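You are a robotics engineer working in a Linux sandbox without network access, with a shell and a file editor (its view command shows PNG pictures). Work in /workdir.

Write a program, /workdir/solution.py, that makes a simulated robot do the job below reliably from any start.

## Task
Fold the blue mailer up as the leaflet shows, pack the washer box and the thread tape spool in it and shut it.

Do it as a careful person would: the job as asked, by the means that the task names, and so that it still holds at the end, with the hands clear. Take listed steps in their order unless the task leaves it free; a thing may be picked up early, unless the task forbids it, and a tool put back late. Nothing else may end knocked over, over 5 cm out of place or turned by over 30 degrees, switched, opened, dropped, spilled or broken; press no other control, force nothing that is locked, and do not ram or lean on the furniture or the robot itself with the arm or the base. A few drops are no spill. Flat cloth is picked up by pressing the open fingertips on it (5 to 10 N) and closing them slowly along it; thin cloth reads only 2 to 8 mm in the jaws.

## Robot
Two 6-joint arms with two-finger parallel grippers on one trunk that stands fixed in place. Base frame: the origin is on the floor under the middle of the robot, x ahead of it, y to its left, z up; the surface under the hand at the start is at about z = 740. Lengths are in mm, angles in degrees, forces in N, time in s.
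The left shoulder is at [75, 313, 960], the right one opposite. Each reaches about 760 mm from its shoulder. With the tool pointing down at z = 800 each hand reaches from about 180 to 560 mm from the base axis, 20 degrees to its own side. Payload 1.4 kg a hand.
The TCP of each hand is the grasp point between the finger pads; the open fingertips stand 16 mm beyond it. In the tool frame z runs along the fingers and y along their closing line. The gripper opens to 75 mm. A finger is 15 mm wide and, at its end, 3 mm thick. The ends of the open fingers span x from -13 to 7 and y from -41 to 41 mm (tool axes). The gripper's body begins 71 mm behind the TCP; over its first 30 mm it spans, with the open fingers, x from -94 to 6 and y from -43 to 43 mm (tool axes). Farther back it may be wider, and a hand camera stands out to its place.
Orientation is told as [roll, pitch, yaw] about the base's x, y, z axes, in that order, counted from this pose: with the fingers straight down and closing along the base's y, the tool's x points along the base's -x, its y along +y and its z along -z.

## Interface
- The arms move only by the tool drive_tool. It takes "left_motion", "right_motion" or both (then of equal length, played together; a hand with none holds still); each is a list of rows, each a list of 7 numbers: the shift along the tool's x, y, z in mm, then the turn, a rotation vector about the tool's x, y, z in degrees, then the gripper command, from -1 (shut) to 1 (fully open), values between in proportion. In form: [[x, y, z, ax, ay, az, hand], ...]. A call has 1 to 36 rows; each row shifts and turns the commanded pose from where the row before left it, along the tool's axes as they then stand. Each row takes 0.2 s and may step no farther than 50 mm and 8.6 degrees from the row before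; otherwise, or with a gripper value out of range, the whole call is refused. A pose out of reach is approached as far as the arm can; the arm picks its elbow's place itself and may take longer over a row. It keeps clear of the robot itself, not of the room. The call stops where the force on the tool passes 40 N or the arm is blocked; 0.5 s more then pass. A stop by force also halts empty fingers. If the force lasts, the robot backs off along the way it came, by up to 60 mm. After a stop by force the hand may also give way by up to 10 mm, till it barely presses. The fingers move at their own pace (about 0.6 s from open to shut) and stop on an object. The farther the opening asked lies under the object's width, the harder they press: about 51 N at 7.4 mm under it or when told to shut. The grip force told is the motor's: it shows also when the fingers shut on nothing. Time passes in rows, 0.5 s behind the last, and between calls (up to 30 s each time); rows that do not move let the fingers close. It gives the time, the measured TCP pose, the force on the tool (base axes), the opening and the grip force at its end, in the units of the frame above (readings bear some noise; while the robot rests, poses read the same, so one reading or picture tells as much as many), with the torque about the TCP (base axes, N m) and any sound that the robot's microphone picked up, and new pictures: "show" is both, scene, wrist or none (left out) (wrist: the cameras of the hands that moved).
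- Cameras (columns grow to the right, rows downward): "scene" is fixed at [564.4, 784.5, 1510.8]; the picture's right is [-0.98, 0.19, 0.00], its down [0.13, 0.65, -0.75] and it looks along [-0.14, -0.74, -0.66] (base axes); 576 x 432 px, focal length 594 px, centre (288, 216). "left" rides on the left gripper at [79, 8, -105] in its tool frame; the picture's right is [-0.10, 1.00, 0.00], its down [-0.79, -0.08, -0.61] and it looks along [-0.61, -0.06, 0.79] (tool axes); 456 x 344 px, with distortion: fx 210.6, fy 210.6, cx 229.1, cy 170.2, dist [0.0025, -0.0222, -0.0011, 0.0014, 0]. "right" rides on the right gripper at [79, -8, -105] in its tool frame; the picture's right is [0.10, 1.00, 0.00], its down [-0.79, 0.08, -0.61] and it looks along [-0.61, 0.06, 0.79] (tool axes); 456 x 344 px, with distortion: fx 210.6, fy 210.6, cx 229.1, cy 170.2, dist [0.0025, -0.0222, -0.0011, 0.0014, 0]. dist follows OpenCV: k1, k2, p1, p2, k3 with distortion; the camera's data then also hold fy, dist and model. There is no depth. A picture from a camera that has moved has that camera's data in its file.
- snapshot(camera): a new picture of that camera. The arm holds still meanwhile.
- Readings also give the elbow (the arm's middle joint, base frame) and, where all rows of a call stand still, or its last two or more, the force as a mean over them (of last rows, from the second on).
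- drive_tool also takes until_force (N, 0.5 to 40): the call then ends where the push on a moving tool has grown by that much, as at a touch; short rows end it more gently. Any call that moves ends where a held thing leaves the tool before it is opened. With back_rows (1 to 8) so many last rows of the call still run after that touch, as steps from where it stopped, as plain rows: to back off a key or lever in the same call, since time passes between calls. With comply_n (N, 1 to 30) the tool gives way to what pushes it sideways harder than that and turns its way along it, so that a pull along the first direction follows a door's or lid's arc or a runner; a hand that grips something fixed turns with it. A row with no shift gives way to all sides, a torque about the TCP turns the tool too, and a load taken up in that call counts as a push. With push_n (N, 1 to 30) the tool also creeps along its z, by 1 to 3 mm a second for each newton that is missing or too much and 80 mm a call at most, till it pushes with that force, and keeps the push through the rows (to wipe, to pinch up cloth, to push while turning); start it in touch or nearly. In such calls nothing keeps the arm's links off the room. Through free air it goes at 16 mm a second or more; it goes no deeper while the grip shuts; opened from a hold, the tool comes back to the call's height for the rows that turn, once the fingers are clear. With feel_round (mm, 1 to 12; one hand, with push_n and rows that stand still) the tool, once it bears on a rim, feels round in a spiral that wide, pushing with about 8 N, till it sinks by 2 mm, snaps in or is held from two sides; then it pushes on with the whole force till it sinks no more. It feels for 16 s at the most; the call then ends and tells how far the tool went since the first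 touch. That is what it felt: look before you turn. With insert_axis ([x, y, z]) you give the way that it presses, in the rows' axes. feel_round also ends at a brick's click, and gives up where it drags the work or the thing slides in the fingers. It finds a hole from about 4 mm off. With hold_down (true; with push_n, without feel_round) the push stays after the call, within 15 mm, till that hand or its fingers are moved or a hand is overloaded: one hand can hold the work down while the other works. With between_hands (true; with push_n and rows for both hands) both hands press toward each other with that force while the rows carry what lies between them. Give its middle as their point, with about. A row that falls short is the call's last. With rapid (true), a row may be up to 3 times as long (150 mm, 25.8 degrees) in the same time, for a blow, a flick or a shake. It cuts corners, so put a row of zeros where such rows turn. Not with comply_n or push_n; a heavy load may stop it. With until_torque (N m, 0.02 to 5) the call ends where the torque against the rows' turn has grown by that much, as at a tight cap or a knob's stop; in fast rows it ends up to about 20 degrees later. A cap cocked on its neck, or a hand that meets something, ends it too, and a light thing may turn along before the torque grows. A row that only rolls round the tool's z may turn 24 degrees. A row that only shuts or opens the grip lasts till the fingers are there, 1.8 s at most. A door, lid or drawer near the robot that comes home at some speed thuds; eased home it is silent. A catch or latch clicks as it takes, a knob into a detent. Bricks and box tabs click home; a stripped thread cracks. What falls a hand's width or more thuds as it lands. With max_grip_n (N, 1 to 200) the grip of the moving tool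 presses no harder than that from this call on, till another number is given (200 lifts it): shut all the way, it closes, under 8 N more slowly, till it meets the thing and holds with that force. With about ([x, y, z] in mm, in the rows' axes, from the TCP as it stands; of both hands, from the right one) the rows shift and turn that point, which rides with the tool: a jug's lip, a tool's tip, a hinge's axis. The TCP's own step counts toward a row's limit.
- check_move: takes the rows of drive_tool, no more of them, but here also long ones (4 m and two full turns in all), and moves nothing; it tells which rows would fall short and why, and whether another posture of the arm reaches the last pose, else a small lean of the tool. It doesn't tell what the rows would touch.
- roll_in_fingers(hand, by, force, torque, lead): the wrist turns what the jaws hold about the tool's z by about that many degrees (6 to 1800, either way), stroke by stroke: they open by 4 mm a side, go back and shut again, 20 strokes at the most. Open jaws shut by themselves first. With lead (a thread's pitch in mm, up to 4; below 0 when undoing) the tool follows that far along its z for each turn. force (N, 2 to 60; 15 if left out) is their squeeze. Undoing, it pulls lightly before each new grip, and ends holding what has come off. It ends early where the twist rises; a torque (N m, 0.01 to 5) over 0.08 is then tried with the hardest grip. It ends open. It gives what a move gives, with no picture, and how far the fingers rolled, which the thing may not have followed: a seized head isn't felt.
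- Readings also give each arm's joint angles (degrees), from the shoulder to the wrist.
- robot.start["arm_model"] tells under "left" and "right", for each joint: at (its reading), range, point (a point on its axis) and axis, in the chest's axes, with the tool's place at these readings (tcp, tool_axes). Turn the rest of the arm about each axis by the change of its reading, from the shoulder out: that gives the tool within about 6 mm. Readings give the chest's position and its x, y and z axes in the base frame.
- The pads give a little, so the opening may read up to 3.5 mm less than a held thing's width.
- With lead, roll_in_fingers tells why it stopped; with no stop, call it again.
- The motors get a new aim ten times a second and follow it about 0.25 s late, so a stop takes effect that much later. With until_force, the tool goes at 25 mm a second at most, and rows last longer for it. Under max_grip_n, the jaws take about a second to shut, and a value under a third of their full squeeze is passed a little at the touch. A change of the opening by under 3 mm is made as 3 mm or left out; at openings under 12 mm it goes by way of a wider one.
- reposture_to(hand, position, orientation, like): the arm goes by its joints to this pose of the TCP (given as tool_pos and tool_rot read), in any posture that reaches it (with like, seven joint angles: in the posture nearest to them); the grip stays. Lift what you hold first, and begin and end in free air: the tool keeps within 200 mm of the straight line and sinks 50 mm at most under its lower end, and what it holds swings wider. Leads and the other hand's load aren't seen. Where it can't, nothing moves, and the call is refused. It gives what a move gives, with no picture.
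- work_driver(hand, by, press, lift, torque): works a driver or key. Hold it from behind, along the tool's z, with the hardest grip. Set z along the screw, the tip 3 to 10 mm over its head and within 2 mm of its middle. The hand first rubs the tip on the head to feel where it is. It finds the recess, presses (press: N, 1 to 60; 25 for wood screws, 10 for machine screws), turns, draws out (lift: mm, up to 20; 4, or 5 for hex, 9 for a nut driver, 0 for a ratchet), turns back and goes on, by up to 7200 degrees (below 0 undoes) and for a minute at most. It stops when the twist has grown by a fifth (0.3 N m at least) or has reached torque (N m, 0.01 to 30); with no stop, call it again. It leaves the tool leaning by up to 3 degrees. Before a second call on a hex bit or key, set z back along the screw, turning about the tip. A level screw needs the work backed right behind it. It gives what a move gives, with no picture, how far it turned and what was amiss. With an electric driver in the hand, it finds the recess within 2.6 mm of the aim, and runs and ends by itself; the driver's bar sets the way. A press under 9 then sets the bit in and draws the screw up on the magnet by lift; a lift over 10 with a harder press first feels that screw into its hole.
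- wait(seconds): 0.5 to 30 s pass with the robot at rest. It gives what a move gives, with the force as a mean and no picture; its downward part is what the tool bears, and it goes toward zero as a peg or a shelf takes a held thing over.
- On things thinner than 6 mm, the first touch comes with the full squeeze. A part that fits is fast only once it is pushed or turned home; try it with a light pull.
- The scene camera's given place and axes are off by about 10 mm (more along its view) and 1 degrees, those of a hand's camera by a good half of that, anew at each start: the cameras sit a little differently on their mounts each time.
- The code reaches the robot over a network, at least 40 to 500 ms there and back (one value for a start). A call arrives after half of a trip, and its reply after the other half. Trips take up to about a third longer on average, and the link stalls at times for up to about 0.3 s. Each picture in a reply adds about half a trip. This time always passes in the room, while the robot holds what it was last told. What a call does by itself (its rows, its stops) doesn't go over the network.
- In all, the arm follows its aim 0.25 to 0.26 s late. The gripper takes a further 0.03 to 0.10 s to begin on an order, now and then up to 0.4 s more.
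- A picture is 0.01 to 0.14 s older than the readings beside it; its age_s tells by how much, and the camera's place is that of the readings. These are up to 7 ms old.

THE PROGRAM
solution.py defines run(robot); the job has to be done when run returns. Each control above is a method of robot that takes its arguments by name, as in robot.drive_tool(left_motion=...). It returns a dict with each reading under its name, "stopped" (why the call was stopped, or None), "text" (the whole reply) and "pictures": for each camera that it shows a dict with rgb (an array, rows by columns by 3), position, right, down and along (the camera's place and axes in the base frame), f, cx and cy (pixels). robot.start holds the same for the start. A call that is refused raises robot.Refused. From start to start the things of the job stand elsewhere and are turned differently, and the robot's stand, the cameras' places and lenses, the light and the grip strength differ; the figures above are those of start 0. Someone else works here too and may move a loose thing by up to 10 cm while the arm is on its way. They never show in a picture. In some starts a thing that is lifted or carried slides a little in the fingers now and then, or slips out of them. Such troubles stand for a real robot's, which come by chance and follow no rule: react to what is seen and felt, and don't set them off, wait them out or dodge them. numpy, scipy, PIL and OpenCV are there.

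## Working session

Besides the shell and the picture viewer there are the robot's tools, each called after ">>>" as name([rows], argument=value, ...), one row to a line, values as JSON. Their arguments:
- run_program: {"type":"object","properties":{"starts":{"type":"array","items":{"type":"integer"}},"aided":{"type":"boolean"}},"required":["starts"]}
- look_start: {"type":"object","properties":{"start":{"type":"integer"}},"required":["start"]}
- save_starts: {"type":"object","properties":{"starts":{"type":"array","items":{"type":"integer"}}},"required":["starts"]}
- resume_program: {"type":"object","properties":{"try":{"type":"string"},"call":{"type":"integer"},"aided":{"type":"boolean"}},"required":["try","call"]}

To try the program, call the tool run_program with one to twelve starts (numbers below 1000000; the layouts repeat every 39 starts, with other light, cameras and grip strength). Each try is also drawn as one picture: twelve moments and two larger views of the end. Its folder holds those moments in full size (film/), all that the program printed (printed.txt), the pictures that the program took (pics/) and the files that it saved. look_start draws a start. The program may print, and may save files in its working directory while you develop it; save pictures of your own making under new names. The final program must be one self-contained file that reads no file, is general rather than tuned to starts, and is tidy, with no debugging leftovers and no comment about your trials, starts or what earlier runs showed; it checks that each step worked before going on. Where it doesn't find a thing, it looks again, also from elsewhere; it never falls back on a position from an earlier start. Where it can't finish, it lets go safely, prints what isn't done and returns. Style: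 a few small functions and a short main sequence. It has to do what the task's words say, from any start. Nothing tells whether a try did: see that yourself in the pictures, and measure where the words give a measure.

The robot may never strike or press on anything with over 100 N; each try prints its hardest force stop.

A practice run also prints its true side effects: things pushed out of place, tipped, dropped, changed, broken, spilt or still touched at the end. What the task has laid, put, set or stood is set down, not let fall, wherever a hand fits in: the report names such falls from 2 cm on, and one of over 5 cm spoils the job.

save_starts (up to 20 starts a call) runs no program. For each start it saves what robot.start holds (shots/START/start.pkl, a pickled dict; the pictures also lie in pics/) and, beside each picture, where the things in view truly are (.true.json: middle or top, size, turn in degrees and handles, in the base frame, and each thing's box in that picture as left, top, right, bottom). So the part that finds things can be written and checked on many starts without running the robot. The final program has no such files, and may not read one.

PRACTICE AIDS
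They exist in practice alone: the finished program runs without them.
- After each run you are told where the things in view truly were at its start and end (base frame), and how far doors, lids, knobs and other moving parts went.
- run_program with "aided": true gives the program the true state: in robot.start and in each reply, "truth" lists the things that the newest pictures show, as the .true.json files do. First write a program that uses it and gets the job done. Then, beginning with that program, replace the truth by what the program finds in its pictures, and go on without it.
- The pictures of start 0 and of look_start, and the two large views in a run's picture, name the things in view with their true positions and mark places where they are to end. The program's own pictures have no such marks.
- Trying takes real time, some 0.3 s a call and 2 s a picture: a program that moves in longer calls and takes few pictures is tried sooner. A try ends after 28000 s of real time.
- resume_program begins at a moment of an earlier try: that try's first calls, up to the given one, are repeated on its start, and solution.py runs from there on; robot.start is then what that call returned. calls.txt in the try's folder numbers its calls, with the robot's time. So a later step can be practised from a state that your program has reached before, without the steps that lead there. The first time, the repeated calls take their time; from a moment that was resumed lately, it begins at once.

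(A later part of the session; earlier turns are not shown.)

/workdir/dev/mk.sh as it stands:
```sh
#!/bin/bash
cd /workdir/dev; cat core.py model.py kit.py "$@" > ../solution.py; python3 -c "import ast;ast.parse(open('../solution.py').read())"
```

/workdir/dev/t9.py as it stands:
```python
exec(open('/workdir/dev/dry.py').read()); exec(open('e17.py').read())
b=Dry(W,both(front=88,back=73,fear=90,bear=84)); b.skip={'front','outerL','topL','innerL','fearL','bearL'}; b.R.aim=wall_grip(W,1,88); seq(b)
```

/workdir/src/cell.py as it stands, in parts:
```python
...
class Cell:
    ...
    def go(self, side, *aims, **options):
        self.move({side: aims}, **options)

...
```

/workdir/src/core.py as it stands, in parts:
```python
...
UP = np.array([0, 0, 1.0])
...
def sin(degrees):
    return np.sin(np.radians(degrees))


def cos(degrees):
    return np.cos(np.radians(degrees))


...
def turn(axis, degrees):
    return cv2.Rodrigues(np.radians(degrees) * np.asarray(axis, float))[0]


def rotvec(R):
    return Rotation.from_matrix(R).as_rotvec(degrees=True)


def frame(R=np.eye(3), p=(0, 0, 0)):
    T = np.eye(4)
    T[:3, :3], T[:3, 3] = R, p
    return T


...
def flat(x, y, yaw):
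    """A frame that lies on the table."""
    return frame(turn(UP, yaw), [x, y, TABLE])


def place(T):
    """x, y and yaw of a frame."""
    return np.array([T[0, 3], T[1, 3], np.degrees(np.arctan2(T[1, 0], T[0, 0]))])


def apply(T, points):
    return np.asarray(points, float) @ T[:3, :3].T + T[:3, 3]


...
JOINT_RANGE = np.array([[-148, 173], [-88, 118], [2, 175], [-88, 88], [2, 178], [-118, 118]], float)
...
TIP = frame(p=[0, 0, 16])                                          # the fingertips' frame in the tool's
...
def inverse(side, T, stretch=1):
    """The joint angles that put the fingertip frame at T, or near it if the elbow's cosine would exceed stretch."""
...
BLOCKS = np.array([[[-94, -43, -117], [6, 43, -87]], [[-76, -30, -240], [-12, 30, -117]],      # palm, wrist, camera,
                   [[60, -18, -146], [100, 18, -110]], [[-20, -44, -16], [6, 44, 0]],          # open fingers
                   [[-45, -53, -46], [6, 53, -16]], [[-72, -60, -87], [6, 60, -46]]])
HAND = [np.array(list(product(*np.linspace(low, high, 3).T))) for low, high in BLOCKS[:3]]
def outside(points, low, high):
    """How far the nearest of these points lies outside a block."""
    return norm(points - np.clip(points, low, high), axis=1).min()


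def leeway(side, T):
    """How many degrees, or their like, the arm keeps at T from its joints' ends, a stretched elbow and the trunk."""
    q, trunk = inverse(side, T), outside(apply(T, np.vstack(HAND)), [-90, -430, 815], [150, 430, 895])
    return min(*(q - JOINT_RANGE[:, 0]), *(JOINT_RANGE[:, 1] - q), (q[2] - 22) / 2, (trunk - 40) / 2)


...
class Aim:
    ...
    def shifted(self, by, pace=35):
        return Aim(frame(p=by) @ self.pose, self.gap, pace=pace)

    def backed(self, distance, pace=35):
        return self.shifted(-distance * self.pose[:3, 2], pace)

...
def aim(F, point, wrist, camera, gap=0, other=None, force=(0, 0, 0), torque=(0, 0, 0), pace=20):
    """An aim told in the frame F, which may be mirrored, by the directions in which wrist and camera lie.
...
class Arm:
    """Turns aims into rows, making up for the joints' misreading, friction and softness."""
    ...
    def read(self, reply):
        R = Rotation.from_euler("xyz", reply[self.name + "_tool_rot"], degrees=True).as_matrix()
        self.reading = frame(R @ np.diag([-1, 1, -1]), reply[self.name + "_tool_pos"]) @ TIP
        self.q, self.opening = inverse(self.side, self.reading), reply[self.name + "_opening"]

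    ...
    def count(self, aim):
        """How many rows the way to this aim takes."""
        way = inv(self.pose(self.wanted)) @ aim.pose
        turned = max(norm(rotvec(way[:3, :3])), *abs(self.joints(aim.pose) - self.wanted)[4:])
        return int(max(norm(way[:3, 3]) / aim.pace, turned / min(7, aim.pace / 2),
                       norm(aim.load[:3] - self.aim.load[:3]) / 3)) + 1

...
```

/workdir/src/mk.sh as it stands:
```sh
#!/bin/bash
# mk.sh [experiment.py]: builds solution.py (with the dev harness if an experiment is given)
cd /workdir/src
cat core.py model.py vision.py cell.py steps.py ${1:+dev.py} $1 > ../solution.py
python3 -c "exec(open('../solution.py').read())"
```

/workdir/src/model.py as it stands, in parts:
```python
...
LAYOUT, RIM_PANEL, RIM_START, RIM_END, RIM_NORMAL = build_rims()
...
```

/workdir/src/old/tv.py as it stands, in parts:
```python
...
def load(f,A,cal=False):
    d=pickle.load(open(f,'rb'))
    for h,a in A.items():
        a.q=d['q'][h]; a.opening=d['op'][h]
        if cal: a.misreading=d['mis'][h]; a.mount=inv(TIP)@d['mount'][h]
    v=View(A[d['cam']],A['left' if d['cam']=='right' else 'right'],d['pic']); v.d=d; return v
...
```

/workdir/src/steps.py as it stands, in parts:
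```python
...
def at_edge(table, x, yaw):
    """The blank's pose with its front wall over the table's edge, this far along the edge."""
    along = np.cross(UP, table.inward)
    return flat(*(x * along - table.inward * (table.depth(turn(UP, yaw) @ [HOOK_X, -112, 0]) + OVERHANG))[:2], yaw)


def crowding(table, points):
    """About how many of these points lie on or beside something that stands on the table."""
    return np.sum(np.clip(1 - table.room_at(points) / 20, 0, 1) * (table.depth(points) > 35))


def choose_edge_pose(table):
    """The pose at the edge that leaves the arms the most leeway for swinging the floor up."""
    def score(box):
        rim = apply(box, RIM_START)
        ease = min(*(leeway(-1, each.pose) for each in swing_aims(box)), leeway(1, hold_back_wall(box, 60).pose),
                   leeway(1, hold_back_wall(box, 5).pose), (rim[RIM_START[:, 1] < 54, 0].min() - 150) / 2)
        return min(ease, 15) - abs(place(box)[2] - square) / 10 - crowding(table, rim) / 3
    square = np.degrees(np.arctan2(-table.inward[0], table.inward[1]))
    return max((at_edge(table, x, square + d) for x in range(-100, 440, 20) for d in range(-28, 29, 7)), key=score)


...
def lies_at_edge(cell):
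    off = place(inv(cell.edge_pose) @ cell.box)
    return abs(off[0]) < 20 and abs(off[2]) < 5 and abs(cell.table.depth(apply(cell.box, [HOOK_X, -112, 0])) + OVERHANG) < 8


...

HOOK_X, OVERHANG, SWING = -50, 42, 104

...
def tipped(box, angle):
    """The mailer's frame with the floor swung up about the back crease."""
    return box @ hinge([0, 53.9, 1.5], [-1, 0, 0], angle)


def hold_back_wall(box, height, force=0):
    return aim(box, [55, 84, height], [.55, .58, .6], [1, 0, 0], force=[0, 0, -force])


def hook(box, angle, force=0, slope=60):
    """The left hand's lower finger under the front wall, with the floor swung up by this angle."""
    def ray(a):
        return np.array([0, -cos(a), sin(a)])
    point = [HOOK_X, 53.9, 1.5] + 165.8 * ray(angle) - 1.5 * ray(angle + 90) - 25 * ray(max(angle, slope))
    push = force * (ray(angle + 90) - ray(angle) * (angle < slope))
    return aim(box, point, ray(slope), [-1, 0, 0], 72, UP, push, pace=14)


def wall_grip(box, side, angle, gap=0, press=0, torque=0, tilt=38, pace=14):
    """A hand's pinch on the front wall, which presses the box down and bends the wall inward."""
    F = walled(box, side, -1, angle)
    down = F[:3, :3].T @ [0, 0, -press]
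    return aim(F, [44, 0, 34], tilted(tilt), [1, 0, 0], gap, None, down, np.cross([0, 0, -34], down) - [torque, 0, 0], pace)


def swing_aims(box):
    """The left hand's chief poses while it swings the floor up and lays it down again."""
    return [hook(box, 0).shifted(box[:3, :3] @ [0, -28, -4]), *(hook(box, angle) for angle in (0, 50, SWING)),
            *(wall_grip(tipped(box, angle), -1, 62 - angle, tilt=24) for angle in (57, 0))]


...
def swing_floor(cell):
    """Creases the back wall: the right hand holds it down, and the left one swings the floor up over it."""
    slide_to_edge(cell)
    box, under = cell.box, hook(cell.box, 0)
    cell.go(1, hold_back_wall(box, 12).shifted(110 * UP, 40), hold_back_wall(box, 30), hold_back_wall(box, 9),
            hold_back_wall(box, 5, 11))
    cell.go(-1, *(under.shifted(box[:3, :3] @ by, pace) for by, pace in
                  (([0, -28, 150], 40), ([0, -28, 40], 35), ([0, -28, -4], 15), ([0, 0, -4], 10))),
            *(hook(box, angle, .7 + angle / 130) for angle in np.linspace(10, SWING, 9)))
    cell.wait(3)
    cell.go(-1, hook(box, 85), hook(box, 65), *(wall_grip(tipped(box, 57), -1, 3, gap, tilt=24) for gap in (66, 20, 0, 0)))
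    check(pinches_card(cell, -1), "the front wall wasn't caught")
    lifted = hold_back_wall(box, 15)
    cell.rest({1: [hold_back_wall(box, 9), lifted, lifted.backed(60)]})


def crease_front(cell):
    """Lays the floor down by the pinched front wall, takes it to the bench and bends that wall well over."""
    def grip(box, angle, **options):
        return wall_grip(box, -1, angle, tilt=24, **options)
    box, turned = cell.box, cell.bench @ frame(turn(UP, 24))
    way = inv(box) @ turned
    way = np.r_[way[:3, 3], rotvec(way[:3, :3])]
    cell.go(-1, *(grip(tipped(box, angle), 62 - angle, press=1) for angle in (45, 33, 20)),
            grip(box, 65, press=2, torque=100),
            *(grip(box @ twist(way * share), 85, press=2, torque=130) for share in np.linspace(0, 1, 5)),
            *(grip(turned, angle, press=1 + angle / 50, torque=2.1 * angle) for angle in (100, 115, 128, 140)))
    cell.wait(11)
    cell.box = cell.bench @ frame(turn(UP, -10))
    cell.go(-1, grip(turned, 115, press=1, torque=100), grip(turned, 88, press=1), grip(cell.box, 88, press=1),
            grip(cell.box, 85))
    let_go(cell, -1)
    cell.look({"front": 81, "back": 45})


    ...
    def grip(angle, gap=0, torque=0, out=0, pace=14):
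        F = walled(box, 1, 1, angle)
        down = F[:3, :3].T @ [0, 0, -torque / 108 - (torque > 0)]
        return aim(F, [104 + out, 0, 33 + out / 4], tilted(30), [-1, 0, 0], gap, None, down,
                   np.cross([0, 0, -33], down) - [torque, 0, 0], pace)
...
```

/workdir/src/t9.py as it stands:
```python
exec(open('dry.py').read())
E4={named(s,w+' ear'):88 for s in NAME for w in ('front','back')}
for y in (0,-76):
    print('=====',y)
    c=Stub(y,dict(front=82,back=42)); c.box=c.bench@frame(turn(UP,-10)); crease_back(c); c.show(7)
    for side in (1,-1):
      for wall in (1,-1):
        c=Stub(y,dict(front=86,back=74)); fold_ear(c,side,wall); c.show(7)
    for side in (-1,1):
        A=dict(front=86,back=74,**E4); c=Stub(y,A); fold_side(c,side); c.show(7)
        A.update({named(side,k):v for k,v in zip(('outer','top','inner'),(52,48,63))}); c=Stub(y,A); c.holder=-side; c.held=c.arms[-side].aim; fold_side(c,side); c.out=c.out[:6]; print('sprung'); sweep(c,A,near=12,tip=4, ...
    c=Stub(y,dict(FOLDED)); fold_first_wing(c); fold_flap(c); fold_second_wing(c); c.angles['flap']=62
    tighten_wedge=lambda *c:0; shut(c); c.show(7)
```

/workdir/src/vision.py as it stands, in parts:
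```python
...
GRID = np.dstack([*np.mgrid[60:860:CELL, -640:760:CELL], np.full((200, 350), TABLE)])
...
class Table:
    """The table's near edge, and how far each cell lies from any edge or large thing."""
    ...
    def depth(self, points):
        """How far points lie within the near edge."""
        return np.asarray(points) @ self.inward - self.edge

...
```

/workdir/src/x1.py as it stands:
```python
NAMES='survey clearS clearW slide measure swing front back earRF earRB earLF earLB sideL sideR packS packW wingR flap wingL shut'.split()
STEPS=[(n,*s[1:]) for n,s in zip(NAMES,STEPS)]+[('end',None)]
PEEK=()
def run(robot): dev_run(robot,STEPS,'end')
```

```bash
cd /workdir/src; cat > t31.py <<'E'
exec(open('tv.py').read())
t=Table.__new__(Table); t.inward=np.array([1.,0,0]); t.edge=266; t.room=np.full((200,350),100.)
def parts(side,T):
    q=inverse(side,T); return min(*(q - JOINT_RANGE[:, 0]), *(JOINT_RANGE[:, 1] - q),(q[2]-22)/2), outside(apply(T, np.vstack(HAND)), [-90, -430, 815], [150, 430, 895])
print(place(choose_edge_pose(t)))
for x in range(-40,301,60):
  for d in (-28,-14,0,14,28,42):
    b=at_edge(t,x,-90+d)
    print(x,d,place(b).round(),' '.join('%3.0f/%-3.0f'%parts(-1,a.pose) for a in swing_aims(b)),'|',' '.join('%3.0f/%-3.0f'%parts(1,hold_back_wall(b,h).pose) for h in (60,5)))
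E
python3 t31.py
```

```text
[336.  20. -90.]
-40 -28 [ 299.  -40. -118.]  29/0    34/0    50/54   32/169  41/68   22/0   |  36/141  36/145
-40 -14 [ 321.  -40. -104.]  42/0    45/0    46/74   30/199  43/77   27/1   |  12/216  19/218
-40 0 [336. -40. -90.]  48/0    48/3    41/94   28/223  46/87   34/10  | -25/283 -19/284
-40 14 [345. -40. -76.]  40/0    40/6    36/92   27/218  50/77   44/11  | -31/319 -26/319
-40 28 [346. -40. -62.]  30/0    31/0    27/78   26/189  46/51   48/0   | -35/332 -30/331
-40 42 [341. -40. -48.]  18/0    21/0    13/63   21/153  40/25   40/0   | -38/312 -33/311
20 -28 [ 299.   20. -118.]  15/0    20/0    40/54   40/169  32/68   12/0   |  35/141  35/145
20 -14 [ 321.   20. -104.]  27/0    30/0    47/74   38/199  33/77   15/1   |  18/216  23/218
20 0 [336.  20. -90.]  40/0    42/3    49/94   36/223  35/87   21/10  | -20/283 -14/284
20 14 [345.  20. -76.]  49/0    49/6    44/92   35/218  40/77   30/11  | -28/319 -22/319
20 28 [346.  20. -62.]  40/0    41/0    37/78   34/189  47/51   42/0   | -33/332 -28/331
20 42 [341.  20. -48.]  31/0    34/0    24/63   31/153  48/25   49/0   | -36/312 -32/311
80 -28 [ 299.   80. -118.]   2/0     8/0    30/54   39/169  27/68    6/0   |  36/141  36/145
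80 -14 [ 321.   80. -104.]  13/0    17/0    36/74   44/199  26/77    6/1   |  19/216  19/218
80 0 [336.  80. -90.]  26/0    28/3    43/94   42/223  27/87   10/10  | -14/283  -9/284
80 14 [345.  80. -76.]  40/0    40/6    51/92   41/218  30/77   17/11  | -24/319 -19/319
80 28 [346.  80. -62.]  49/0    50/0    44/78   41/189  35/51   27/0   | -30/332 -26/331
80 42 [341.  80. -48.]  41/0    43/0    33/63   39/153  43/25   40/0   | -35/312 -30/311
140 -28 [ 299.  140. -118.]  -9/0    -3/0    22/54   32/169  12/68    5/0   |  36/141  36/145
140 -14 [ 321.  140. -104.]   0/0     5/0    27/74   41/199  22/77    1/1   |  13/216  13/218
140 0 [336. 140. -90.]  12/0    15/3    33/94   47/223  21/87    1/10  |  -8/283  -4/284
140 14 [345. 140. -76.]  25/0    26/6    40/92   46/218  22/77    6/11  | -20/319 -15/319
140 28 [346. 140. -62.]  39/0    38/0    48/78   45/189  26/51   14/0   | -28/332 -23/331
140 42 [341. 140. -48.]  50/0    51/0    41/63   45/153  32/25   26/0   | -33/312 -29/311
200 -28 [ 299.  200. -118.] -14/0    -8/0    18/54   23/169  -9/68  -23/0   |  31/141  31/145
200 -14 [ 321.  200. -104.] -11/0    -5/0    21/74   33/199  13/77    3/1   |  -4/216  -4/218
200 0 [336. 200. -90.]  -1/0     3/3    25/94   43/223  20/87   -3/10  |  -4/283  -4/284
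200 14 [345. 200. -76.]  12/0    14/6    31/92   49/218  18/77   -2/11  | -16/319 -11/319
200 28 [346. 200. -62.]  25/0    25/0    37/78   48/189  19/51    3/0   | -25/332 -21/331
200 42 [341. 200. -48.]  39/0    37/0    44/63   49/153  23/25   13/0   | -31/312 -27/311
260 -28 [ 299.  260. -118.] -31/0   -17/0    -1/54   12/169 -31/68  -47/0   |  24/141  24/145
260 -14 [ 321.  260. -104.] -13/0    -8/0    19/74   23/199  -8/77  -21/1   |  -4/216  -4/218
260 0 [336. 260. -90.] -10/0    -4/3    21/94   34/223  15/87    2/10  |  -4/283  -4/284
260 14 [345. 260. -76.]  -0/0     3/6    25/92   45/218  18/77   -4/11  | -12/319  -8/319
260 28 [346. 260. -62.]  12/0    13/0    29/78   50/189  16/51   -4/0   | -22/332 -18/331
260 42 [341. 260. -48.]  25/0    24/0    35/63   51/153  17/25    2/0   | -30/312 -26/311
```

```bash
cd /workdir/src; cat > t31.py <<'E'
exec(open('tv.py').read())
t=Table.__new__(Table); t.inward=np.array([1.,0,0]); t.edge=266; t.room=np.full((200,350),100.)
def parts(side,T):
    q=inverse(side,T); return min(*(q - JOINT_RANGE[:, 0]), *(JOINT_RANGE[:, 1] - q),(q[2]-22)/2), outside(apply(T, np.vstack(HAND)), [-90, -430, 815], [150, 430, 895])
def hook(box, angle, force=0, slope=60, tilt=0):
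    def ray(a):
        return np.array([0, -cos(a), sin(a)])
    point = [HOOK_X, 53.9, 1.5] + 165.8 * ray(angle) - 1.5 * ray(angle + 90) - 25 * ray(max(angle, slope))
    push = force * (ray(angle + 90) - ray(angle) * (angle < slope))
    return aim(box, point, cos(tilt)*ray(slope)-[sin(tilt),0,0], [-1, 0, 0], 72, UP, push, pace=14)
for x in (0,80,160):
  for d in (-14,0,14):
    b=at_edge(t,x,-90+d)
    print(x,d,place(b).round(),' '.join('%3.0f/%-3.0f'%parts(-1,hook(b,0,tilt=k).shifted(b[:3,:3]@[0,-28,-4]).pose) for k in (0,24,36,48,60)),'|',' '.join('%3.0f/%-3.0f'%parts(-1,hook(b,104,tilt=k).pose) for k in (0,24,36,48)),'|',' '.join('%3.0f/%-3.0f'%parts(-1,wall_grip(b,-1,a,tilt=k).pose) for a in (62,80) for k in (24,38)))
    print('     ',inverse(1,hold_back_wall(b,5).pose).round(),' '.join('%3.0f'%parts(1,aim(b,[55,84,5],w,[1,0,0]).pose)[0] for w in ([.55,.58,.6],[.65,.5,.57],[.7,.45,.55],[.75,.45,.45],[.8,.4,.45],[.6,.4,.7])))
E
python3 t31.py
```

```text
0 -14 [ 321.    0. -104.]  32/0    11/0     6/0     4/0     1/0   |  36/199  43/208  44/213  41/219 |  19/1    12/8    37/49   30/56 
      [ 17.  65.  69.  65.  39. -54.]  23  30  32  26  25  36
0 0 [336.   0. -90.]  46/0    20/0    11/0    -1/0   -26/0   |  34/223  44/221  48/221  50/221 |  25/10   14/8    38/61   27/60 
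      [ 21.  93.  14. 104.  44. -69.] -16  -0  11   4  17  19
0 14 [345.   0. -76.]  46/0    32/0    20/0    10/0   -23/0   |  33/218  46/209  51/207  43/199 |  35/11   20/0    41/55   27/52 
      [ 25.  93.  14. 111.  50. -80.] -23 -20 -18 -23 -19 -11
80 -14 [ 321.   80. -104.]  13/0    -3/0    -5/0    -0/0    -0/0   |  44/199  38/208  33/213  27/219 |   6/1     3/8    26/49   24/56 
      [ 26.  69.  61.  58.  37. -40.]  19  28  32  26  27  32
80 0 [336.  80. -90.]  26/0     3/0    -4/0   -24/0   -30/0   |  42/223  49/221  45/221  41/221 |  10/10    1/8    26/61   18/60 
      [ 28.  92.  14.  97.  41. -58.]  -9  -4   6   4  15  11
80 14 [345.  80. -76.]  40/0    13/0     3/0   -23/0   -58/0   |  41/218  51/209  44/207  39/199 |  17/11    4/0    27/55   15/52 
      [ 31.  92.  14. 107.  46. -72.] -19 -14 -11 -14  -9  -5
160 -14 [ 321.  160. -104.]  -4/0    -9/0    -3/0   -30/0   -54/0   |  38/199  26/208  18/213   7/219 |   0/1     3/8    21/49   10/56 
      [ 34.  78.  42.  58.  37. -27.]  10  23  28  29  31  25
160 0 [336. 160. -90.]   8/0   -10/0   -11/0    -5/0   -18/0   |  48/223  38/221  32/221  24/221 |  -1/10   -3/8    19/61   17/60 
      [ 35.  92.  14.  89.  38. -48.]  -4  -4  -4  -4   8  -4
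160 14 [345. 160. -76.]  21/0    -3/0   -26/0   -67/0   -55/0   |  47/218  46/209  42/207  39/199 |   3/11   -7/0    18/55   10/52 
      [ 38.  92.  14. 102.  43. -65.] -14  -7  -4  -5  -4  -4
```

```bash
cd /workdir/src; cat > x3.py <<'E'
def run(robot):
    arm=Arm(-1,robot.start)
    t=Table.__new__(Table); t.inward=np.array([1.,0,0]); t.edge=266
    def ok(T,gap):
        rows=[]; cur=arm.command
        for P in (frame(p=[140,0,150])@T,frame(p=[100,0,0])@T,T):
            s=TIP@inv(cur)@P@inv(TIP); rows.append([*s[:3,3],*rotvec(s[:3,:3]),gap/37.5-1]); cur=P
        t=robot.check_move(left_motion=np.array(rows).tolist())['text']
        return 'short' not in t, t
    def margin(T,gap):
        lo,hi,last=-64,64,''
        for _ in range(5):
            m=(lo+hi)/2; good,tx=ok(frame(p=[-m,0,0])@T,gap)
            if good: lo=m
            else: hi=m; last=tx
        return '%3.0f%s'%(lo,'b' if 'body' in last and 'row 3' in last[:40] else '?')
    def hk(box,slope,tilt,yaw):
        ray=np.array([0,-cos(slope),sin(slope)]); R=turn(UP,yaw)
        point=np.array([HOOK_X,-112,0])-25*ray+[0,-18,-4]
        return aim(box,point,R@(cos(tilt)*ray-[sin(tilt),0,0]),R@[-1,0,0],72,UP).pose
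    for y in (-20,40,100):
      for d in (-18,-9):
        b=at_edge(t,y,-90+d)
        print(y,d,' | '.join(' '.join(margin(hk(b,slope,tilt,yaw),72) for tilt in (0,24,40)) for slope in (60,68) for yaw in (0,20)),'||',' '.join(margin(wall_grip(b,-1,a,tilt=k).pose,0) for a in (62,75) for k in (24,38)))
E
./mk.sh x3.py
```

```text
(no output)
```

>>> run_program(starts=[33], aided=true)

```text
start 33: the program ran to its end; ended at 113 s after 480 calls; force stops 0; side effects: none; picture: runs/068_start33/film.png
truly, at the start (base frame, mm): blue mailer middle [437.0, 83.0, 741.0], turned -90.0 degrees; washer box middle [489.0, 586.0, 749.0], turned 142.0 degrees; blue mailer inside top [441.0, 83.0, 743.0], turned -90.0 degrees; thread tape spool middle [429.0, 409.0, 748.0], turned 73.0 degrees; blue mailer right inner wall middle [436.0, -98.0, 741.0], turned to 0.0 degrees (shut 90.0, open 0.0); blue mailer right wall top middle [436.0, -67.0, 741.0], turned to 0.0 degrees (shut 90.0, open 0.0); blue mailer right front ear middle [355.0, -25.0, 741.0], turned to -0.0 degrees (shut 90.0, open 0.0); blue mailer right outer wall middle [436.0, -34.0, 741.0], turned to -0.0 degrees (shut 90.0, open 0.0); blue mailer right back ear middle [518.0, -26.0, 741.0], turned to 0.0 degrees (shut 90.0, open 0.0)
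truly, at the end (base frame, mm): blue mailer middle [437.0, 83.0, 741.0], turned -90.0 degrees; washer box middle [489.0, 586.0, 749.0], turned 142.0 degrees; blue mailer inside top [441.0, 83.0, 743.0], turned -90.0 degrees; thread tape spool middle [429.0, 409.0, 748.0], turned 73.0 degrees; blue mailer right inner wall middle [436.0, -98.0, 741.0], turned to 0.0 degrees (shut 90.0, open 0.0); blue mailer right wall top middle [436.0, -67.0, 741.0], turned to 0.0 degrees (shut 90.0, open 0.0); blue mailer right front ear middle [355.0, -25.0, 741.0], turned to -0.0 degrees (shut 90.0, open 0.0); blue mailer right outer wall middle [436.0, -34.0, 741.0], turned to -0.0 degrees (shut 90.0, open 0.0); blue mailer right back ear middle [518.0, -26.0, 741.0], turned to 0.0 degrees (shut 90.0, open 0.0)
truly, parts that move: blue mailer right inner wall turns from 90 (shut) to 0 (open) degrees: 0 at the start, 0 to 0 on the way, 0 at the end; blue mailer right wall top turns from 90 (shut) to 0 (open) degrees: 0 at the start, 0 to 0 on the way, 0 at the end; blue mailer right front ear turns from 90 (shut) to 0 (open) degrees: -0 at the start, -0 to -0 on the way, -0 at the end; blue mailer right outer wall turns from 90 (shut) to 0 (open) degrees: -0 at the start, -0 to -0 on the way, -0 at the end; blue mailer right back ear turns from 90 (shut) to 0 (open) degrees: 0 at the start, 0 to 0 on the way, 0 at the end
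-20 -18 -28b -36b -28b | -16b -24b -32b | -16b -24b -20b |   4b -16b -16b || -20b -16b   8b  20b
-20 -9 -24b -32b -32b |  -8b -24b -32b |  -4b -24b -20b |  12b  -8b -16b || -12b -12b  16b  20b
40 -18 -28b -36b -28b | -16b -24b -32b | -16b -24b -20b |   4b -16b -16b || -20b -16b   8b  20b
40 -9 -24b -32b -32b |  -8b -24b -32b |  -4b -24b -20b |  12b  -8b -16b || -12b -12b  16b  20b
100 -18 -28b -36b -28b | -16b -24? -40? | -16b -28b -20b |   4b -16b -16b || -20b -16b   8b  20b
100 -9 -24b -32b -32b |  -8b -24b -48? |  -4b -24b -20b |  12b  -8b -28? || -12b -12b  16b  20b
```

```bash
cd /workdir/src; cat > t32.py <<'E'
exec(open('tv.py').read())
from scipy.optimize import least_squares
t=Table.__new__(Table); t.inward=np.array([1.,0,0]); t.edge=266
D=[]
for yaw,xs in ((-90,(230,222,216,208)),(-105,(240,243,238,230)),(-75,(222,208,208,206))):
    for slope,x in zip((60,66,72,78),xs): D.append((aim(flat(x-1,150,yaw),[0,0,-15],[0,-cos(slope),sin(slope)],[-1,0,0],72,UP).pose,72))
def hk(box,slope,tilt,yaw):
    ray=np.array([0,-cos(slope),sin(slope)]); R=turn(UP,yaw)
    point=np.array([HOOK_X,-112,0])-25*ray+[0,-18,-4]
    return aim(box,point,R@(cos(tilt)*ray-[sin(tilt),0,0]),R@[-1,0,0],72,UP).pose
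for d,ms in ((-18,[-28,-36,-28,-16,-24,-32,-16,-24,-20,4,-16,-16,-20,-16,8,20]),(-9,[-24,-32,-32,-8,-24,-32,-4,-24,-20,12,-8,-16,-12,-12,16,20])):
    b=at_edge(t,40,-90+d); P=[(hk(b,slope,tilt,yaw),72) for slope in (60,68) for yaw in (0,20) for tilt in (0,24,40)]+[(wall_grip(b,-1,a,tilt=k).pose,0) for a in (62,75) for k in (24,38)]
    D+=[(frame(p=[-(m+2),0,0])@T,g) for (T,g),m in zip(P,ms)]
fine=[np.array(list(product(*np.linspace(low, high, 5).T))) for low, high in BLOCKS]
for X,Z in ((150,895),(100,895),(100,860),(100,920),(80,895)):
    r=np.array([[outside(apply(T,b),[-90,-430,815],[X,430,Z]) for b in fine[:3]] for T,g in D]); print(X,Z,r.min(1).round(),r.min(1).std())
def model(v,T):
    X,Z,m,r,d1=v
    w=outside(apply(T,[[-44,0,-d] for d in np.linspace(d1,240,14)]),[-90,-430,815],[X,430,Z])-r
    p=outside(apply(T,fine[0]),[-90,-430,815],[X,430,Z])
    return min(w,p)-m,w<p
s=least_squares(lambda v:[model(v,T)[0] for T,g in D],[100,895,45,30,117],loss='soft_l1',f_scale=3); print(s.x,s.fun.round(),[int(model(s.x,T)[1]) for T,g in D])
E
python3 t32.py
```

```text
150 895 [ 0.  4. 16. 26.  0.  7. 20. 25.  0.  0.  4. 17.  0. 16. 19.  0.  0.  0.  0. 18. 25.  0. 10.  9. 17. 22. 23. 20.  0.  8. 13.  0.  0.  0.  0. 21. 22.  0.  2.  0. 14. 17. 21. 22.] 9.505988598652905
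100 895 [33. 48. 64. 76. 27. 51. 68. 75. 31. 40. 54. 67. 27. 59. 69. 34. 35. 42. 40. 68. 75. 40. 56. 54. 67. 72. 72. 70. 31. 49. 59. 29. 25. 27. 36. 68. 72. 35. 39. 36. 64. 67. 70. 71.] 16.837020635514556
100 860 [50. 62. 72. 76. 44. 65. 71. 75. 40. 40. 55. 68. 43. 66. 69. 51. 53. 58. 52. 68. 75. 53. 70. 67. 70. 76. 77. 75. 47. 64. 69. 46. 45. 40. 50. 71. 72. 45. 54. 49. 67. 71. 77. 77.] 12.187912167619517
100 920 [21. 39. 56. 70. 18. 43. 61. 74. 21. 33. 53. 67. 13. 49. 69. 19. 24. 34. 31. 68. 75. 31. 47. 46. 67. 72. 72. 70. 16. 37. 54. 15. 19. 21. 28. 61. 69. 27. 28. 33. 59. 66. 70. 70.] 20.499559911188545
80 895 [52. 66. 82. 96. 46. 70. 86. 95. 50. 58. 74. 87. 44. 78. 89. 49. 53. 59. 59. 88. 95. 59. 74. 73. 87. 92. 92. 90. 46. 67. 78. 46. 42. 46. 55. 87. 92. 54. 55. 56. 84. 87. 90. 91.] 17.72573345452739
[181.6 932.2   0.  -15.  116.8] [-0. -0. -0. -0. -0. -0. -0. -0. -0. -0. -0. -0. -0. -0. -0.  3. -0. -0. -0. -0. -0. -0. -0. -0. -0. -0. -0. -0. -0. -0. -0. -0. -0. -0. -0. -0. -0. -0. -0. -0. -0. -0. -0. -0.] [0, 0, 0, 0, 0, 0, 0, 0, 0, 0, 0, 0, 0, 0, 0, 0, 0, 0, 0, 0, 0, 0, 0, 0, 0, 0, 0, 0, 0, 0, 0, 0, 0, 0, 0, 0, 0, 0, 0, 0, 0, 0, 0, 0]
```

```bash
cd /workdir/src; cat > t33.py <<'E'
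exec(open('t32.py').read().split('fine=')[0])
def model(v,T,g):
    X,Z,R,x1,d1,x2,d2=v
    return outside(apply(T,np.linspace([x1,0,-d1],[x2,0,-d2],30)),[-90,-430,815],[X,430,Z])-R
for v0 in ([100,895,75,-44,100,-44,200],[100,860,90,-20,80,-44,200],[110,860,90,-44,100,-44,130]):
    s=least_squares(lambda v:np.r_[[model(v,T,g) for T,g in D],(v-v0)/100],v0,loss='soft_l1',f_scale=3); print(s.x,s.fun[:-7].round())
def model(v,T,g):
    X,Z,m,x0,x1,w,d0,d1=v
    P=np.array(list(product(np.linspace(x0,x1,3),(-w,0,w),np.linspace(-d0,-d1,12))))
    return outside(apply(T,P),[-90,-430,815],[X,430,Z])-m
for v0 in ([100,895,45,-94,6,43,87,117],[100,860,45,-80,-10,35,87,200]):
    s=least_squares(lambda v:np.r_[[model(v,T,g) for T,g in D],(v-v0)/100],v0,loss='soft_l1',f_scale=3); print(s.x,s.fun[:-8].round())
E
python3 t33.py
```

```text
[217.2 904.3   0.  -87.5 102.4 -42.6 194.7] [-0. -0. -0. -0. -0. -0. -0. -0. -0. -0. -0.  0. -0. -0. -0. -0. -0. -0. -0. -0.  0. -0. -0. -0. -0. -0. -0.  0. -0. -0. -0. -0. -0. -0. -0. -0. -0. -0. -0. -0. -0. -0. -0.  0.]
[228.4 873.9   0.  -67.3  78.2 -44.  200. ] [-0. -0. -0. -0. -0. -0. -0. -0. -0. -0. -0. -0. -0. -0. -0. -0. -0. -0. -0. -0.  0. -0. -0. -0. -0. -0. -0.  0. -0. -0. -0. -0. -0. -0. -0. -0. -0. -0. -0. -0. -0. -0. -0.  0.]
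[205.2 852.3  23.6 -32.8  73.  -66.6  73. ] [-3. -3. -0.  1. -9.  1.  4.  5. -3. -8. -0.  6.  0. -1. -3.  7. -3.  2. -0. -2.  0.  0.  0. -2.  0.  2.  1. -1.  4. -1.  1.  5.  2.  3. -1.  2.  1. -1. -3. -2. -2. -0. -0.  0.]
[197.1 886.4  14.6 -74.6 -30.5  11.6  84.8  85.1] [ -3.  -3.   0.   2. -10.  -1.   3.   4.  -3.  -8.   0.   7.   1.  -1.  -1.   7.  -3.   2.  -0.  -1.   3.   0.   1.  -2.   0.   2.  -0.  -5.   4.  -1.   1.   5.   3.   3.  -0.   3.   2.  -0.  -2.
  -1.  -3.  -1.  -2.  -3.]
[183.9 766.4   3.1 -80.2 -38.2  70.3 -71.1 117.2] [-2.  2.  3. -2. -2.  2.  3. -2. -2.  2.  3. -2. -0. -1.  0. -0. -1.  0.  2. -0. -0.  2. -0. -0. -2. -1. -1. -1. -0. -1.  0. -0. -1.  1.  2. -0. -0.  2. -0. -0.  1. -0. -1. -1.]
```

```bash
cd /workdir/src; cat > t33.py <<'E'
exec(open('t32.py').read().split('fine=')[0])
def model(v,T,g,both=False):
    X,Z,x0,x1,w,d1=v
    P=np.array(list(product(np.linspace(x0,x1,3),(-w,0,w),(-87,-d1))))
    a,b=(outside(apply(T,p),[-90,-430,780],[X,430,Z])-40 for p in (P,HAND[1]))
    return (a,b) if both else min(a,b)
for v0 in ([145,850,-80,-38,70,117],[120,850,-94,6,60,117]):
    s=least_squares(lambda v:np.r_[[model(v,T,g) for T,g in D],(v-v0)/30],v0,loss='soft_l1',f_scale=3); print(s.x,s.fun[:-6].round()); print(np.array([model(s.x,T,g,True)[1] for T,g in D]).round())
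for X,Z in ((130,830),(130,840),(120,840),(130,850)):
    r=np.array([outside(apply(T,np.vstack(HAND)),[-90,-430,780],[X,430,Z])-40 for T,g in D]); print(X,Z,r.round(),r.std())
E
python3 t33.py
```

```text
[113.8 848.2 -89.5 -22.2  70.9  80.2] [  2.   0.   1.   1.  -9.   0.   2.   2.   2.  -6.   1.   7.  -6.   1.  -1.   3.   1.   3. -13.  -2.   1.  -8.   2.  -2.   1.   3.   0.  -1.  -0.   1.   2.  -1.   0.  -1. -14.   2.  -0. -12.   1.
   1.  -2.  -1.  -1.   1.]
[ 6. 18. 31. 35.  2. 21. 34. 38.  5. 13. 27. 37. -4. 24. 32.  3.  8. 13.  7. 33. 41.  8. 21. 20. 39. 45. 53. 52. -0. 18. 24. -1.  0. -1.  5. 34. 36.  4.  6.  8. 34. 39. 49. 49.]
[113.6 848.5 -89.2 -21.4  70.9  49.8] [  2.   0.   1.   1.  -9.   0.   2.   2.   2.  -6.   1.   6.  -6.   1.  -0.   3.   1.   3. -13.  -2.   1.  -8.   2.  -2.   1.   3.   1.  -7.  -0.   1.   2.  -1.   0.  -1. -14.   2.   0. -12.   1.
   1.  -2.  -1.   1.  -2.]
[ 6. 18. 31. 35.  2. 21. 34. 38.  5. 13. 27. 37. -4. 24. 32.  3.  8. 13.  7. 34. 41.  8. 21. 20. 39. 45. 53. 52. -0. 18. 24. -1.  0. -1.  5. 34. 36.  4.  6.  8. 34. 39. 49. 49.]
130 830 [ -6.  -3.   2.   7. -18.  -4.   2.   5. -16. -17.  -6.   4. -16.  -3.   0.  -2.  -6.  -1. -17.   1.   7. -11.   3.   2.  12.  18.  25.  25.  -8.  -4.   0. -12.  -1.  -5. -17.   4.   6. -19.  -3.
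  -3.  11.  16.  23.  23.] 11.636584796037038
130 840 [ -6.  -3.   2.   6. -18.  -4.   1.   5. -21. -21.  -8.   3. -16.  -4.  -1.  -3.  -6.  -2. -17.  -2.   6. -11.   1.  -2.   8.  13.  18.  21.  -8.  -5.  -1. -19.  -9.  -7. -17.   2.   3. -19.  -3.
  -7.   7.  11.  18.  19.] 10.739989737023196
120 840 [  4.   7.  12.  16.  -8.   6.  11.  15. -12. -12.   1.  12.  -6.   6.   9.   3.   4.   8.  -7.   8.  16.  -1.  11.   8.  18.  22.  26.  28.   1.   5.   9.  -9.  -1.   2.  -7.  12.  13. -11.   5.
   3.  16.  20.  26.  29.] 10.576795910074106
130 850 [ -6.  -3.   2.   6. -18.  -4.   1.   5. -26. -23. -10.   1. -16.  -4.  -1. -11.  -7.  -2. -17.  -2.   5. -11.   0.  -3.   5.   9.  12.  13. -13.  -5.  -1. -21. -15. -11. -17.   1.   2. -24.  -9.
  -8.   3.   7.  12.  16.] 10.383673965258232
```

```bash
cd /workdir/src; cat > t34.py <<'E'
exec(open('tv.py').read())
def parts(side,T):
    q=inverse(side,T); return min(*(q - JOINT_RANGE[:, 0]), *(JOINT_RANGE[:, 1] - q),(q[2]-22)/2), outside(apply(T, np.vstack(HAND)), [-90, -430, 815], [150, 430, 895])
seen=set()
for f in sorted(glob.glob('/workdir/runs/06[245]_*/st_*_swing.pkl')):
    n=int(f.split('start')[1].split('/')[0])%39
    if n in seen: continue
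    seen.add(n); c=load(f)['cell']; b=c.edge_pose; t=c.table
    print(n,'%.0f %.0f'%(np.degrees(np.arctan2(*t.inward[1::-1])),t.edge),place(b).round(),'off',place(inv(b)@c.box).round(),' '.join('%3.0f/%-3.0f'%parts(-1,a.pose) for a in swing_aims(b)),'|','%.0f'%parts(1,hold_back_wall(b,5).pose)[0])
E
python3 t34.py
```

```text
13 -45 112 [ 406.  136. -120.] off [-3. -1. -0.]  13/45   19/67   21/151  24/266   5/162   1/107 | 16
29 -45 260 [ 422.  -46. -134.] off [ 0.  1. -3.]  27/85   27/105  27/172  12/270  16/192  15/149 | 34
36 -46 112 [ 404.  129. -122.] off [0. 2. 0.]  13/46   18/68   20/149  23/262   4/162  -1/108 | 21
4 -45 264 [ 406.  -66. -135.] off [ 5.  3. -3.]  29/73   29/93   29/158  11/254  19/178  18/135 | 35
18 -44 224 [ 435.   18. -121.] off [-2.  5. -1.]  33/71   35/94   34/178  21/292  23/191  23/137 | 15
8 -44 212 [ 430.   29. -127.] off [ 2.  1. -1.]  26/78   26/100  26/176  24/283  14/192  12/143 | 25
1 -45 164 [ 426.   83. -121.] off [-7.  0. -1.]  22/63   26/86   27/170  27/284  14/182  11/128 | 16
10 -44 116 [ 404.  138. -120.] off [-7.  2.  0.]  12/44   19/65   21/149  23/264   5/160   0/105 | 17
11 -44 216 [ 437.   23. -120.] off [ 1. -4. -0.]  33/71   35/95   34/180  22/296  24/192  23/138 | 12
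12 -45 112 [ 401.  137. -121.] off [-6. 12.  1.]  12/42   18/64   21/146  23/260   4/158  -1/103 | 20
2 -44 116 [ 399.  139. -121.] off [-3.  2.  2.]  11/41   18/62   20/144  23/258   3/156  -2/101 | 20
3 -45 116 [ 406.  131. -121.] off [-6.  4. -0.]  14/47   19/69   21/151  23/265   5/163   0/109 | 18
5 -44 116 [ 401.  136. -121.] off [-8. -0.  0.]  12/43   18/64   21/146  23/261   4/159  -1/104 | 19
6 -45 116 [ 406.  131. -121.] off [1. 0. 0.]  14/47   19/69   21/151  23/265   5/163   0/109 | 18
7 -44 164 [ 421.   88. -121.] off [2. 1. 0.]  21/59   26/82   26/165  27/280  13/178  10/124 | 17
9 -44 120 [ 407.  135. -120.] off [-10.   4.  -1.]  13/46   20/68   22/151  24/267   5/163   1/107 | 16
14 -45 108 [ 398.  135. -122.] off [-0.  1. -1.]  12/42   18/63   20/144  22/257   3/157  -2/102 | 22
15 -45 212 [ 429.   23. -128.] off [-1. -4.  0.]  25/79   25/101  26/176  23/282  14/192  12/144 | 27
16 -45 172 [ 432.   77. -121.] off [ 1.  3. -2.]  24/68   27/92   27/175  27/290  14/188  12/134 | 14
17 -44 164 [ 425.   90. -120.] off [-7. -1.  0.]  21/60   27/84   27/168  27/284  14/180  11/125 | 14
19 -45 272 [ 374.  -99. -143.] off [2. 3. 2.]  25/64   26/81   26/134   9/217  15/158  14/120 | 35
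20 -44 228 [ 424.    8. -127.] off [-1.  2. -1.]  29/71   29/93   29/170  22/277  18/186  16/137 | 27
21 -46 116 [ 409.  129. -121.] off [-3.  2. -1.]  14/48   20/70   21/153  23/267   5/165   1/111 | 18
23 -46 152 [ 417.   87. -122.] off [-3.  5. -0.]  20/56   25/79   26/161  26/274  12/174   9/120 | 20
24 -43 184 [ 430.   79. -121.] off [-2.  3. -2.]  24/66   27/90   27/174  27/288  14/186  11/132 | 15
25 -45 116 [ 404.  134. -121.] off [-12.   4.  -0.]  13/44   19/66   21/148  23/263   4/161  -1/106 | 19
26 -44 100 [ 395.  146. -120.] off [-8. -6. -4.]  10/38   16/58   20/140  23/256   3/152  -2/96  | 19
27 -46 116 [ 377.   99. -129.] off [1. 6. 0.]  12/38   17/56   19/127  22/232   2/144  -3/94  | 36
```

```bash
cd /workdir/src; mkdir -p ../tmp/bak65; cp core.py model.py vision.py cell.py steps.py ../tmp/bak65/; python3 - <<'E'
import re
def sub(f,a,b):
    s=open(f).read(); assert s.count(a)==1,(f,a,s.count(a)); open(f,'w').write(s.replace(a,b))
sub('core.py','''def leeway(side, T):
    """How many degrees, or their like, the arm keeps at T from its joints' ends, a stretched elbow and the trunk."""
    q, trunk = inverse(side, T), outside(apply(T, np.vstack(HAND)), [-90, -430, 815], [150, 430, 895])
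    return min(*(q - JOINT_RANGE[:, 0]), *(JOINT_RANGE[:, 1] - q), (q[2] - 22) / 2, (trunk - 40) / 2)
''','''def trunk_gap(T):
    return outside(apply(T, np.vstack(HAND)), [-90, -430, 815], [150, 430, 895])


def joint_leeway(side, T):
    """How many degrees the arm keeps at T from its joints' ends and from a stretched elbow."""
    q = inverse(side, T)
    return min(*(q - JOINT_RANGE[:, 0]), *(JOINT_RANGE[:, 1] - q), (q[2] - 22) / 2)


def leeway(side, T):
    return min(joint_leeway(side, T), trunk_gap(T) / 2 - 20)
''')
sub('steps.py','''    along = np.cross(UP, table.inward)
    return flat(*(x * along - table.inward * (table.depth(turn(UP, yaw) @ [HOOK_X, -112, 0]) + OVERHANG))[:2], yaw)
''','''    overhang = 28 + 20 * abs(table.inward[1])       # an edge that runs along the trunk leaves the hand less room
    out = table.depth(turn(UP, yaw) @ FRONT_RIM) + overhang
    return flat(*(x * np.cross(UP, table.inward) - out * table.inward)[:2], yaw)
''')
sub('steps.py','''        ease = min(*(leeway(-1, each.pose) for each in swing_aims(box)), leeway(1, hold_back_wall(box, 60).pose),
                   leeway(1, hold_back_wall(box, 5).pose), (rim[RIM_START[:, 1] < 54, 0].min() - 150) / 2)
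        return min(ease, 15) - abs(place(box)[2] - square) / 10 - crowding(table, rim) / 3
''','''        aims = [(-1, each) for each in swing_aims(box)] + [(1, hold_back_wall(box, height)) for height in (5, 60)]
        ease = min(15, *(joint_leeway(side, each.pose) for side, each in aims))
        gap = min(70, rim[RIM_START[:, 1] < 54, 0].min() - 110, *(trunk_gap(each.pose) for _, each in aims))
        return ease + gap / 3 - abs(place(box)[2] - square) / 10 - crowding(table, rim) / 3
''')
sub('steps.py','''for d in range(-28, 29, 7)), key=score)''','''for d in range(-28, 29, 4)), key=score)''')
sub('steps.py','''    return abs(off[0]) < 20 and abs(off[2]) < 5 and abs(cell.table.depth(apply(cell.box, [HOOK_X, -112, 0])) + OVERHANG) < 8
''','''    out = cell.table.inward @ (apply(cell.box, FRONT_RIM) - apply(cell.edge_pose, FRONT_RIM))
    return abs(off[0]) < 20 and abs(off[2]) < 5 and abs(out) < 7
''')
sub('steps.py','''HOOK_X, OVERHANG, SWING = -50, 42, 104''','''FRONT_RIM, SLOPE, SWING = np.array([-50, -112, 0]), 67, 104      # where the finger hooks, how steeply, how far''')
sub('steps.py','''def hook(box, angle, force=0, slope=60):''','''def hook(box, angle, force=0):''')
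sub('steps.py','''    point = [HOOK_X, 53.9, 1.5] + 165.8 * ray(angle) - 1.5 * ray(angle + 90) - 25 * ray(max(angle, slope))
    push = force * (ray(angle + 90) - ray(angle) * (angle < slope))
    return aim(box, point, ray(slope), [-1, 0, 0], 72, UP, push, pace=14)
''','''    slope = np.interp(angle, [10, 45], [SLOPE, 60])
    point = apply(tipped(np.eye(4), angle), FRONT_RIM) - 25 * ray(max(angle, slope))
    push = force * (ray(angle + 90) - ray(angle) * (angle < slope))
    return aim(box, point, ray(slope), [-1, 0, 0], 72, UP, push, pace=14)


def under_rim(box):
    """The left hand's way down past the front wall's rim and under it."""
    beside = hook(box, 0).shifted(box[:3, :3] @ [0, -15, 0], 15)
    return [beside.backed(45).shifted(110 * UP, 40), beside.backed(45), beside.backed(-4, 15),
            hook(box, 0).backed(-4, 10)]
''')
sub('steps.py','''    return [hook(box, 0).shifted(box[:3, :3] @ [0, -28, -4]), *(hook(box, angle) for angle in (0, 50, SWING)),
            *(wall_grip(tipped(box, angle), -1, 62 - angle, tilt=24) for angle in (57, 0))]
''','''    return [*under_rim(box)[1:], hook(box, 50), hook(box, SWING),
            wall_grip(tipped(box, 57), -1, 5, tilt=24), wall_grip(box, -1, 72, tilt=24)]
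''')
sub('steps.py','''    box, under = cell.box, hook(cell.box, 0)
''','''    box = cell.box
''')
sub('steps.py','''    cell.go(-1, *(under.shifted(box[:3, :3] @ by, pace) for by, pace in
                  (([0, -28, 150], 40), ([0, -28, 40], 35), ([0, -28, -4], 15), ([0, 0, -4], 10))),
            *(hook(box, angle, .7 + angle / 130) for angle in np.linspace(10, SWING, 9)))
''','''    cell.go(-1, *under_rim(box), *(hook(box, angle, .7 + angle / 130) for angle in np.linspace(10, SWING, 9)))
''')
sub('steps.py','''    cell.go(-1, *(grip(tipped(box, angle), 62 - angle, press=1) for angle in (45, 33, 20)),
            grip(box, 65, press=2, torque=100),
''','''    cell.go(-1, *(grip(tipped(box, angle), 72 - 1.2 * angle, press=1) for angle in (45, 33, 20)),
            grip(box, 74, press=2, torque=110),
''')
E
cat > t34.py <<'E'
exec(open('tv.py').read())
def parts(side,T): return joint_leeway(side,T),trunk_gap(T)
seen=set()
def show(n,t,old):
    t0=time.time(); b=choose_edge_pose(t)
    print(n,'%.0f %.0f'%(np.degrees(np.arctan2(*t.inward[1::-1])),t.edge),old,place(b).round(),' '.join('%3.0f/%-3.0f'%parts(-1,a.pose) for a in swing_aims(b)),'|','%.0f'%parts(1,hold_back_wall(b,5).pose)[0],'%.1fs'%(time.time()-t0))
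t=Table.__new__(Table); t.inward=np.array([1.,0,0]); t.edge=266; t.room=np.clip(np.minimum(GRID[...,1]+150,GRID[...,0]-266),0,None); show(33,t,'')
for f in sorted(glob.glob('/workdir/runs/06[245]_*/st_*_swing.pkl')):
    n=int(f.split('start')[1].split('/')[0])%39
    if n in seen or n in (36,10,12,2,3,9,21,25,17,7): continue
    seen.add(n); c=load(f)['cell']; show(n,c.table,place(c.edge_pose).round())
E
python3 t34.py
```

```text
33 0 266  [ 332.   80. -106.]  18/0    19/2    22/16   37/83   42/208  28/87   19/39  | 19 0.7s
13 -45 112 [ 406.  136. -120.] [ 390.  119. -115.]  18/52   21/61   24/72   31/135  30/255  17/144  15/107 | 14 0.7s
29 -45 260 [ 422.  -46. -134.] [ 386.  -75. -139.]  27/80   27/93   27/101  27/142  13/232  17/164  15/138 | 35 0.7s
4 -45 264 [ 406.  -66. -135.] [ 403.  -64. -139.]  24/97   24/108  24/117  25/158  12/248  14/181  12/155 | 35 0.6s
18 -44 224 [ 435.   18. -121.] [ 394.  -20. -130.]  32/73   32/83   32/93   31/144  23/247  20/161  19/132 | 35 0.6s
8 -44 212 [ 430.   29. -127.] [ 400.    3. -130.]  29/78   29/87   29/98   28/149  25/252  17/166  15/137 | 35 0.6s
1 -45 164 [ 426.   83. -121.] [ 412.   68. -119.]  28/78   31/83   33/94   32/156  31/273  20/167  19/134 | 17 0.6s
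11 -44 216 [ 437.   23. -120.] [ 403.    0. -130.]  29/81   29/90   29/100  28/151  24/255  17/169  16/140 | 34 0.6s
5 -44 116 [ 401.  136. -121.] [ 405.  138. -118.]  19/69   22/75   23/86   24/149  25/266   8/159   6/125 | 13 0.6s
6 -45 116 [ 406.  131. -121.] [ 393.  116. -115.]  19/55   22/63   25/74   32/138  30/258  17/146  16/110 | 13 0.6s
14 -45 108 [ 398.  135. -122.] [ 388.  121. -115.]  17/50   20/59   23/69   31/132  30/252  16/141  15/104 | 14 0.7s
15 -45 212 [ 429.   23. -128.] [ 400.   -4. -131.]  28/80   28/89   28/99   28/149  24/251  16/167  15/138 | 35 0.6s
16 -45 172 [ 432.   77. -121.] [ 403.   50. -123.]  29/72   31/79   31/90   31/148  30/260  18/162  17/130 | 26 0.6s
19 -45 272 [ 374.  -99. -143.] [ 392.  -80. -143.]  21/94   22/105  22/114  23/151  10/234  12/175  10/151 | 35 0.6s
20 -44 228 [ 424.    8. -127.] [ 397.  -22. -130.]  32/76   32/85   32/95   31/146  22/250  20/164  20/135 | 35 0.6s
23 -46 152 [ 417.   87. -122.] [ 405.   70. -120.]  27/71   30/78   32/89   31/150  30/265  18/161  17/128 | 21 0.6s
24 -43 184 [ 430.   79. -121.] [ 410.   55. -121.]  29/77   33/83   32/94   32/155  30/269  19/167  18/134 | 21 0.6s
26 -44 100 [ 395.  146. -120.] [ 380.  134. -114.]  14/41   17/53   20/63   31/125  30/246  15/133  14/95  | 14 0.6s
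27 -46 116 [ 377.   99. -129.] [ 395.  109. -116.]  20/58   23/65   26/76   31/139  30/259  17/149  16/113 | 15 0.6s
```

```bash
cd /workdir/src; ./mk.sh x1.py
python3 t9.py 2>&1 | tail -20
```

```text
   hold_upright:357 l [-62.  50. 113.] [ 18.  53.  96.   3.  23. 118.] 0
   hold_upright:357 l [-62.  50. 113.] [ 18.  53.  96.   3.  23. 118.] 0
   work:102 l [-62.  50. 113.] [ 18.  53.  96.   3.  23. 118.] 0
   work:102 l [-62.  50. 113.] [ 18.  53.  96.   3.  23. 118.] 0
   work:102 l [-62.  50. 113.] [ 18.  53.  96.   3.  23. 118.] 0
   work:102 l [-62.  50. 113.] [ 18.  53.  96.   3.  23. 118.] 0
   work:102 l [-62.  50. 113.] [ 18.  53.  96.   3.  23. 118.] 0
   work:102 l [-62.  50. 113.] [ 18.  53.  96.   3.  23. 118.] 0
   work:102 l [-62.  50. 113.] [ 18.  53.  96.   3.  23. 118.] 0
   work:102 l [-62.  50. 113.] [ 18.  53.  96.   3.  23. 118.] 0
   work:102 l [-62.  50. 113.] [ 18.  53.  96.   3.  23. 118.] 0
   let_go:245 l [-62.  50. 113.] [ 18.  53.  96.   3.  23. 118.] 0
   let_go:245 l [-62.  50. 113.] [ 18.  53.  96.   3.  23. 118.] 0
sprung
   fold_side:398 r [151. -32.  81.] [-19.  24. 160. -50.  31.  35.] lee -6 
   fold_side:398 r [99.  0. 60.]  tip:Rt=1 fing:Rt=5
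   fold_side:398 r [83.  0. 61.]  tip:Rt=0 tip:Ri=0 fing:Rt=0 fing:Ri=0
   fold_side:398 r [67.  0. 58.]  tip:Ri=0 fing:Rt=1 fing:Ri=0 tip:Rfe=2
   fold_side:398 r [67.  0. 52.]  tip:Ri=0 tip:Rfe=2 fing:Ri=0
   tuck_flap:714 r [ -0. -31.  69.] [ 56.  23. 138. -19. 124. -44.] 7
```

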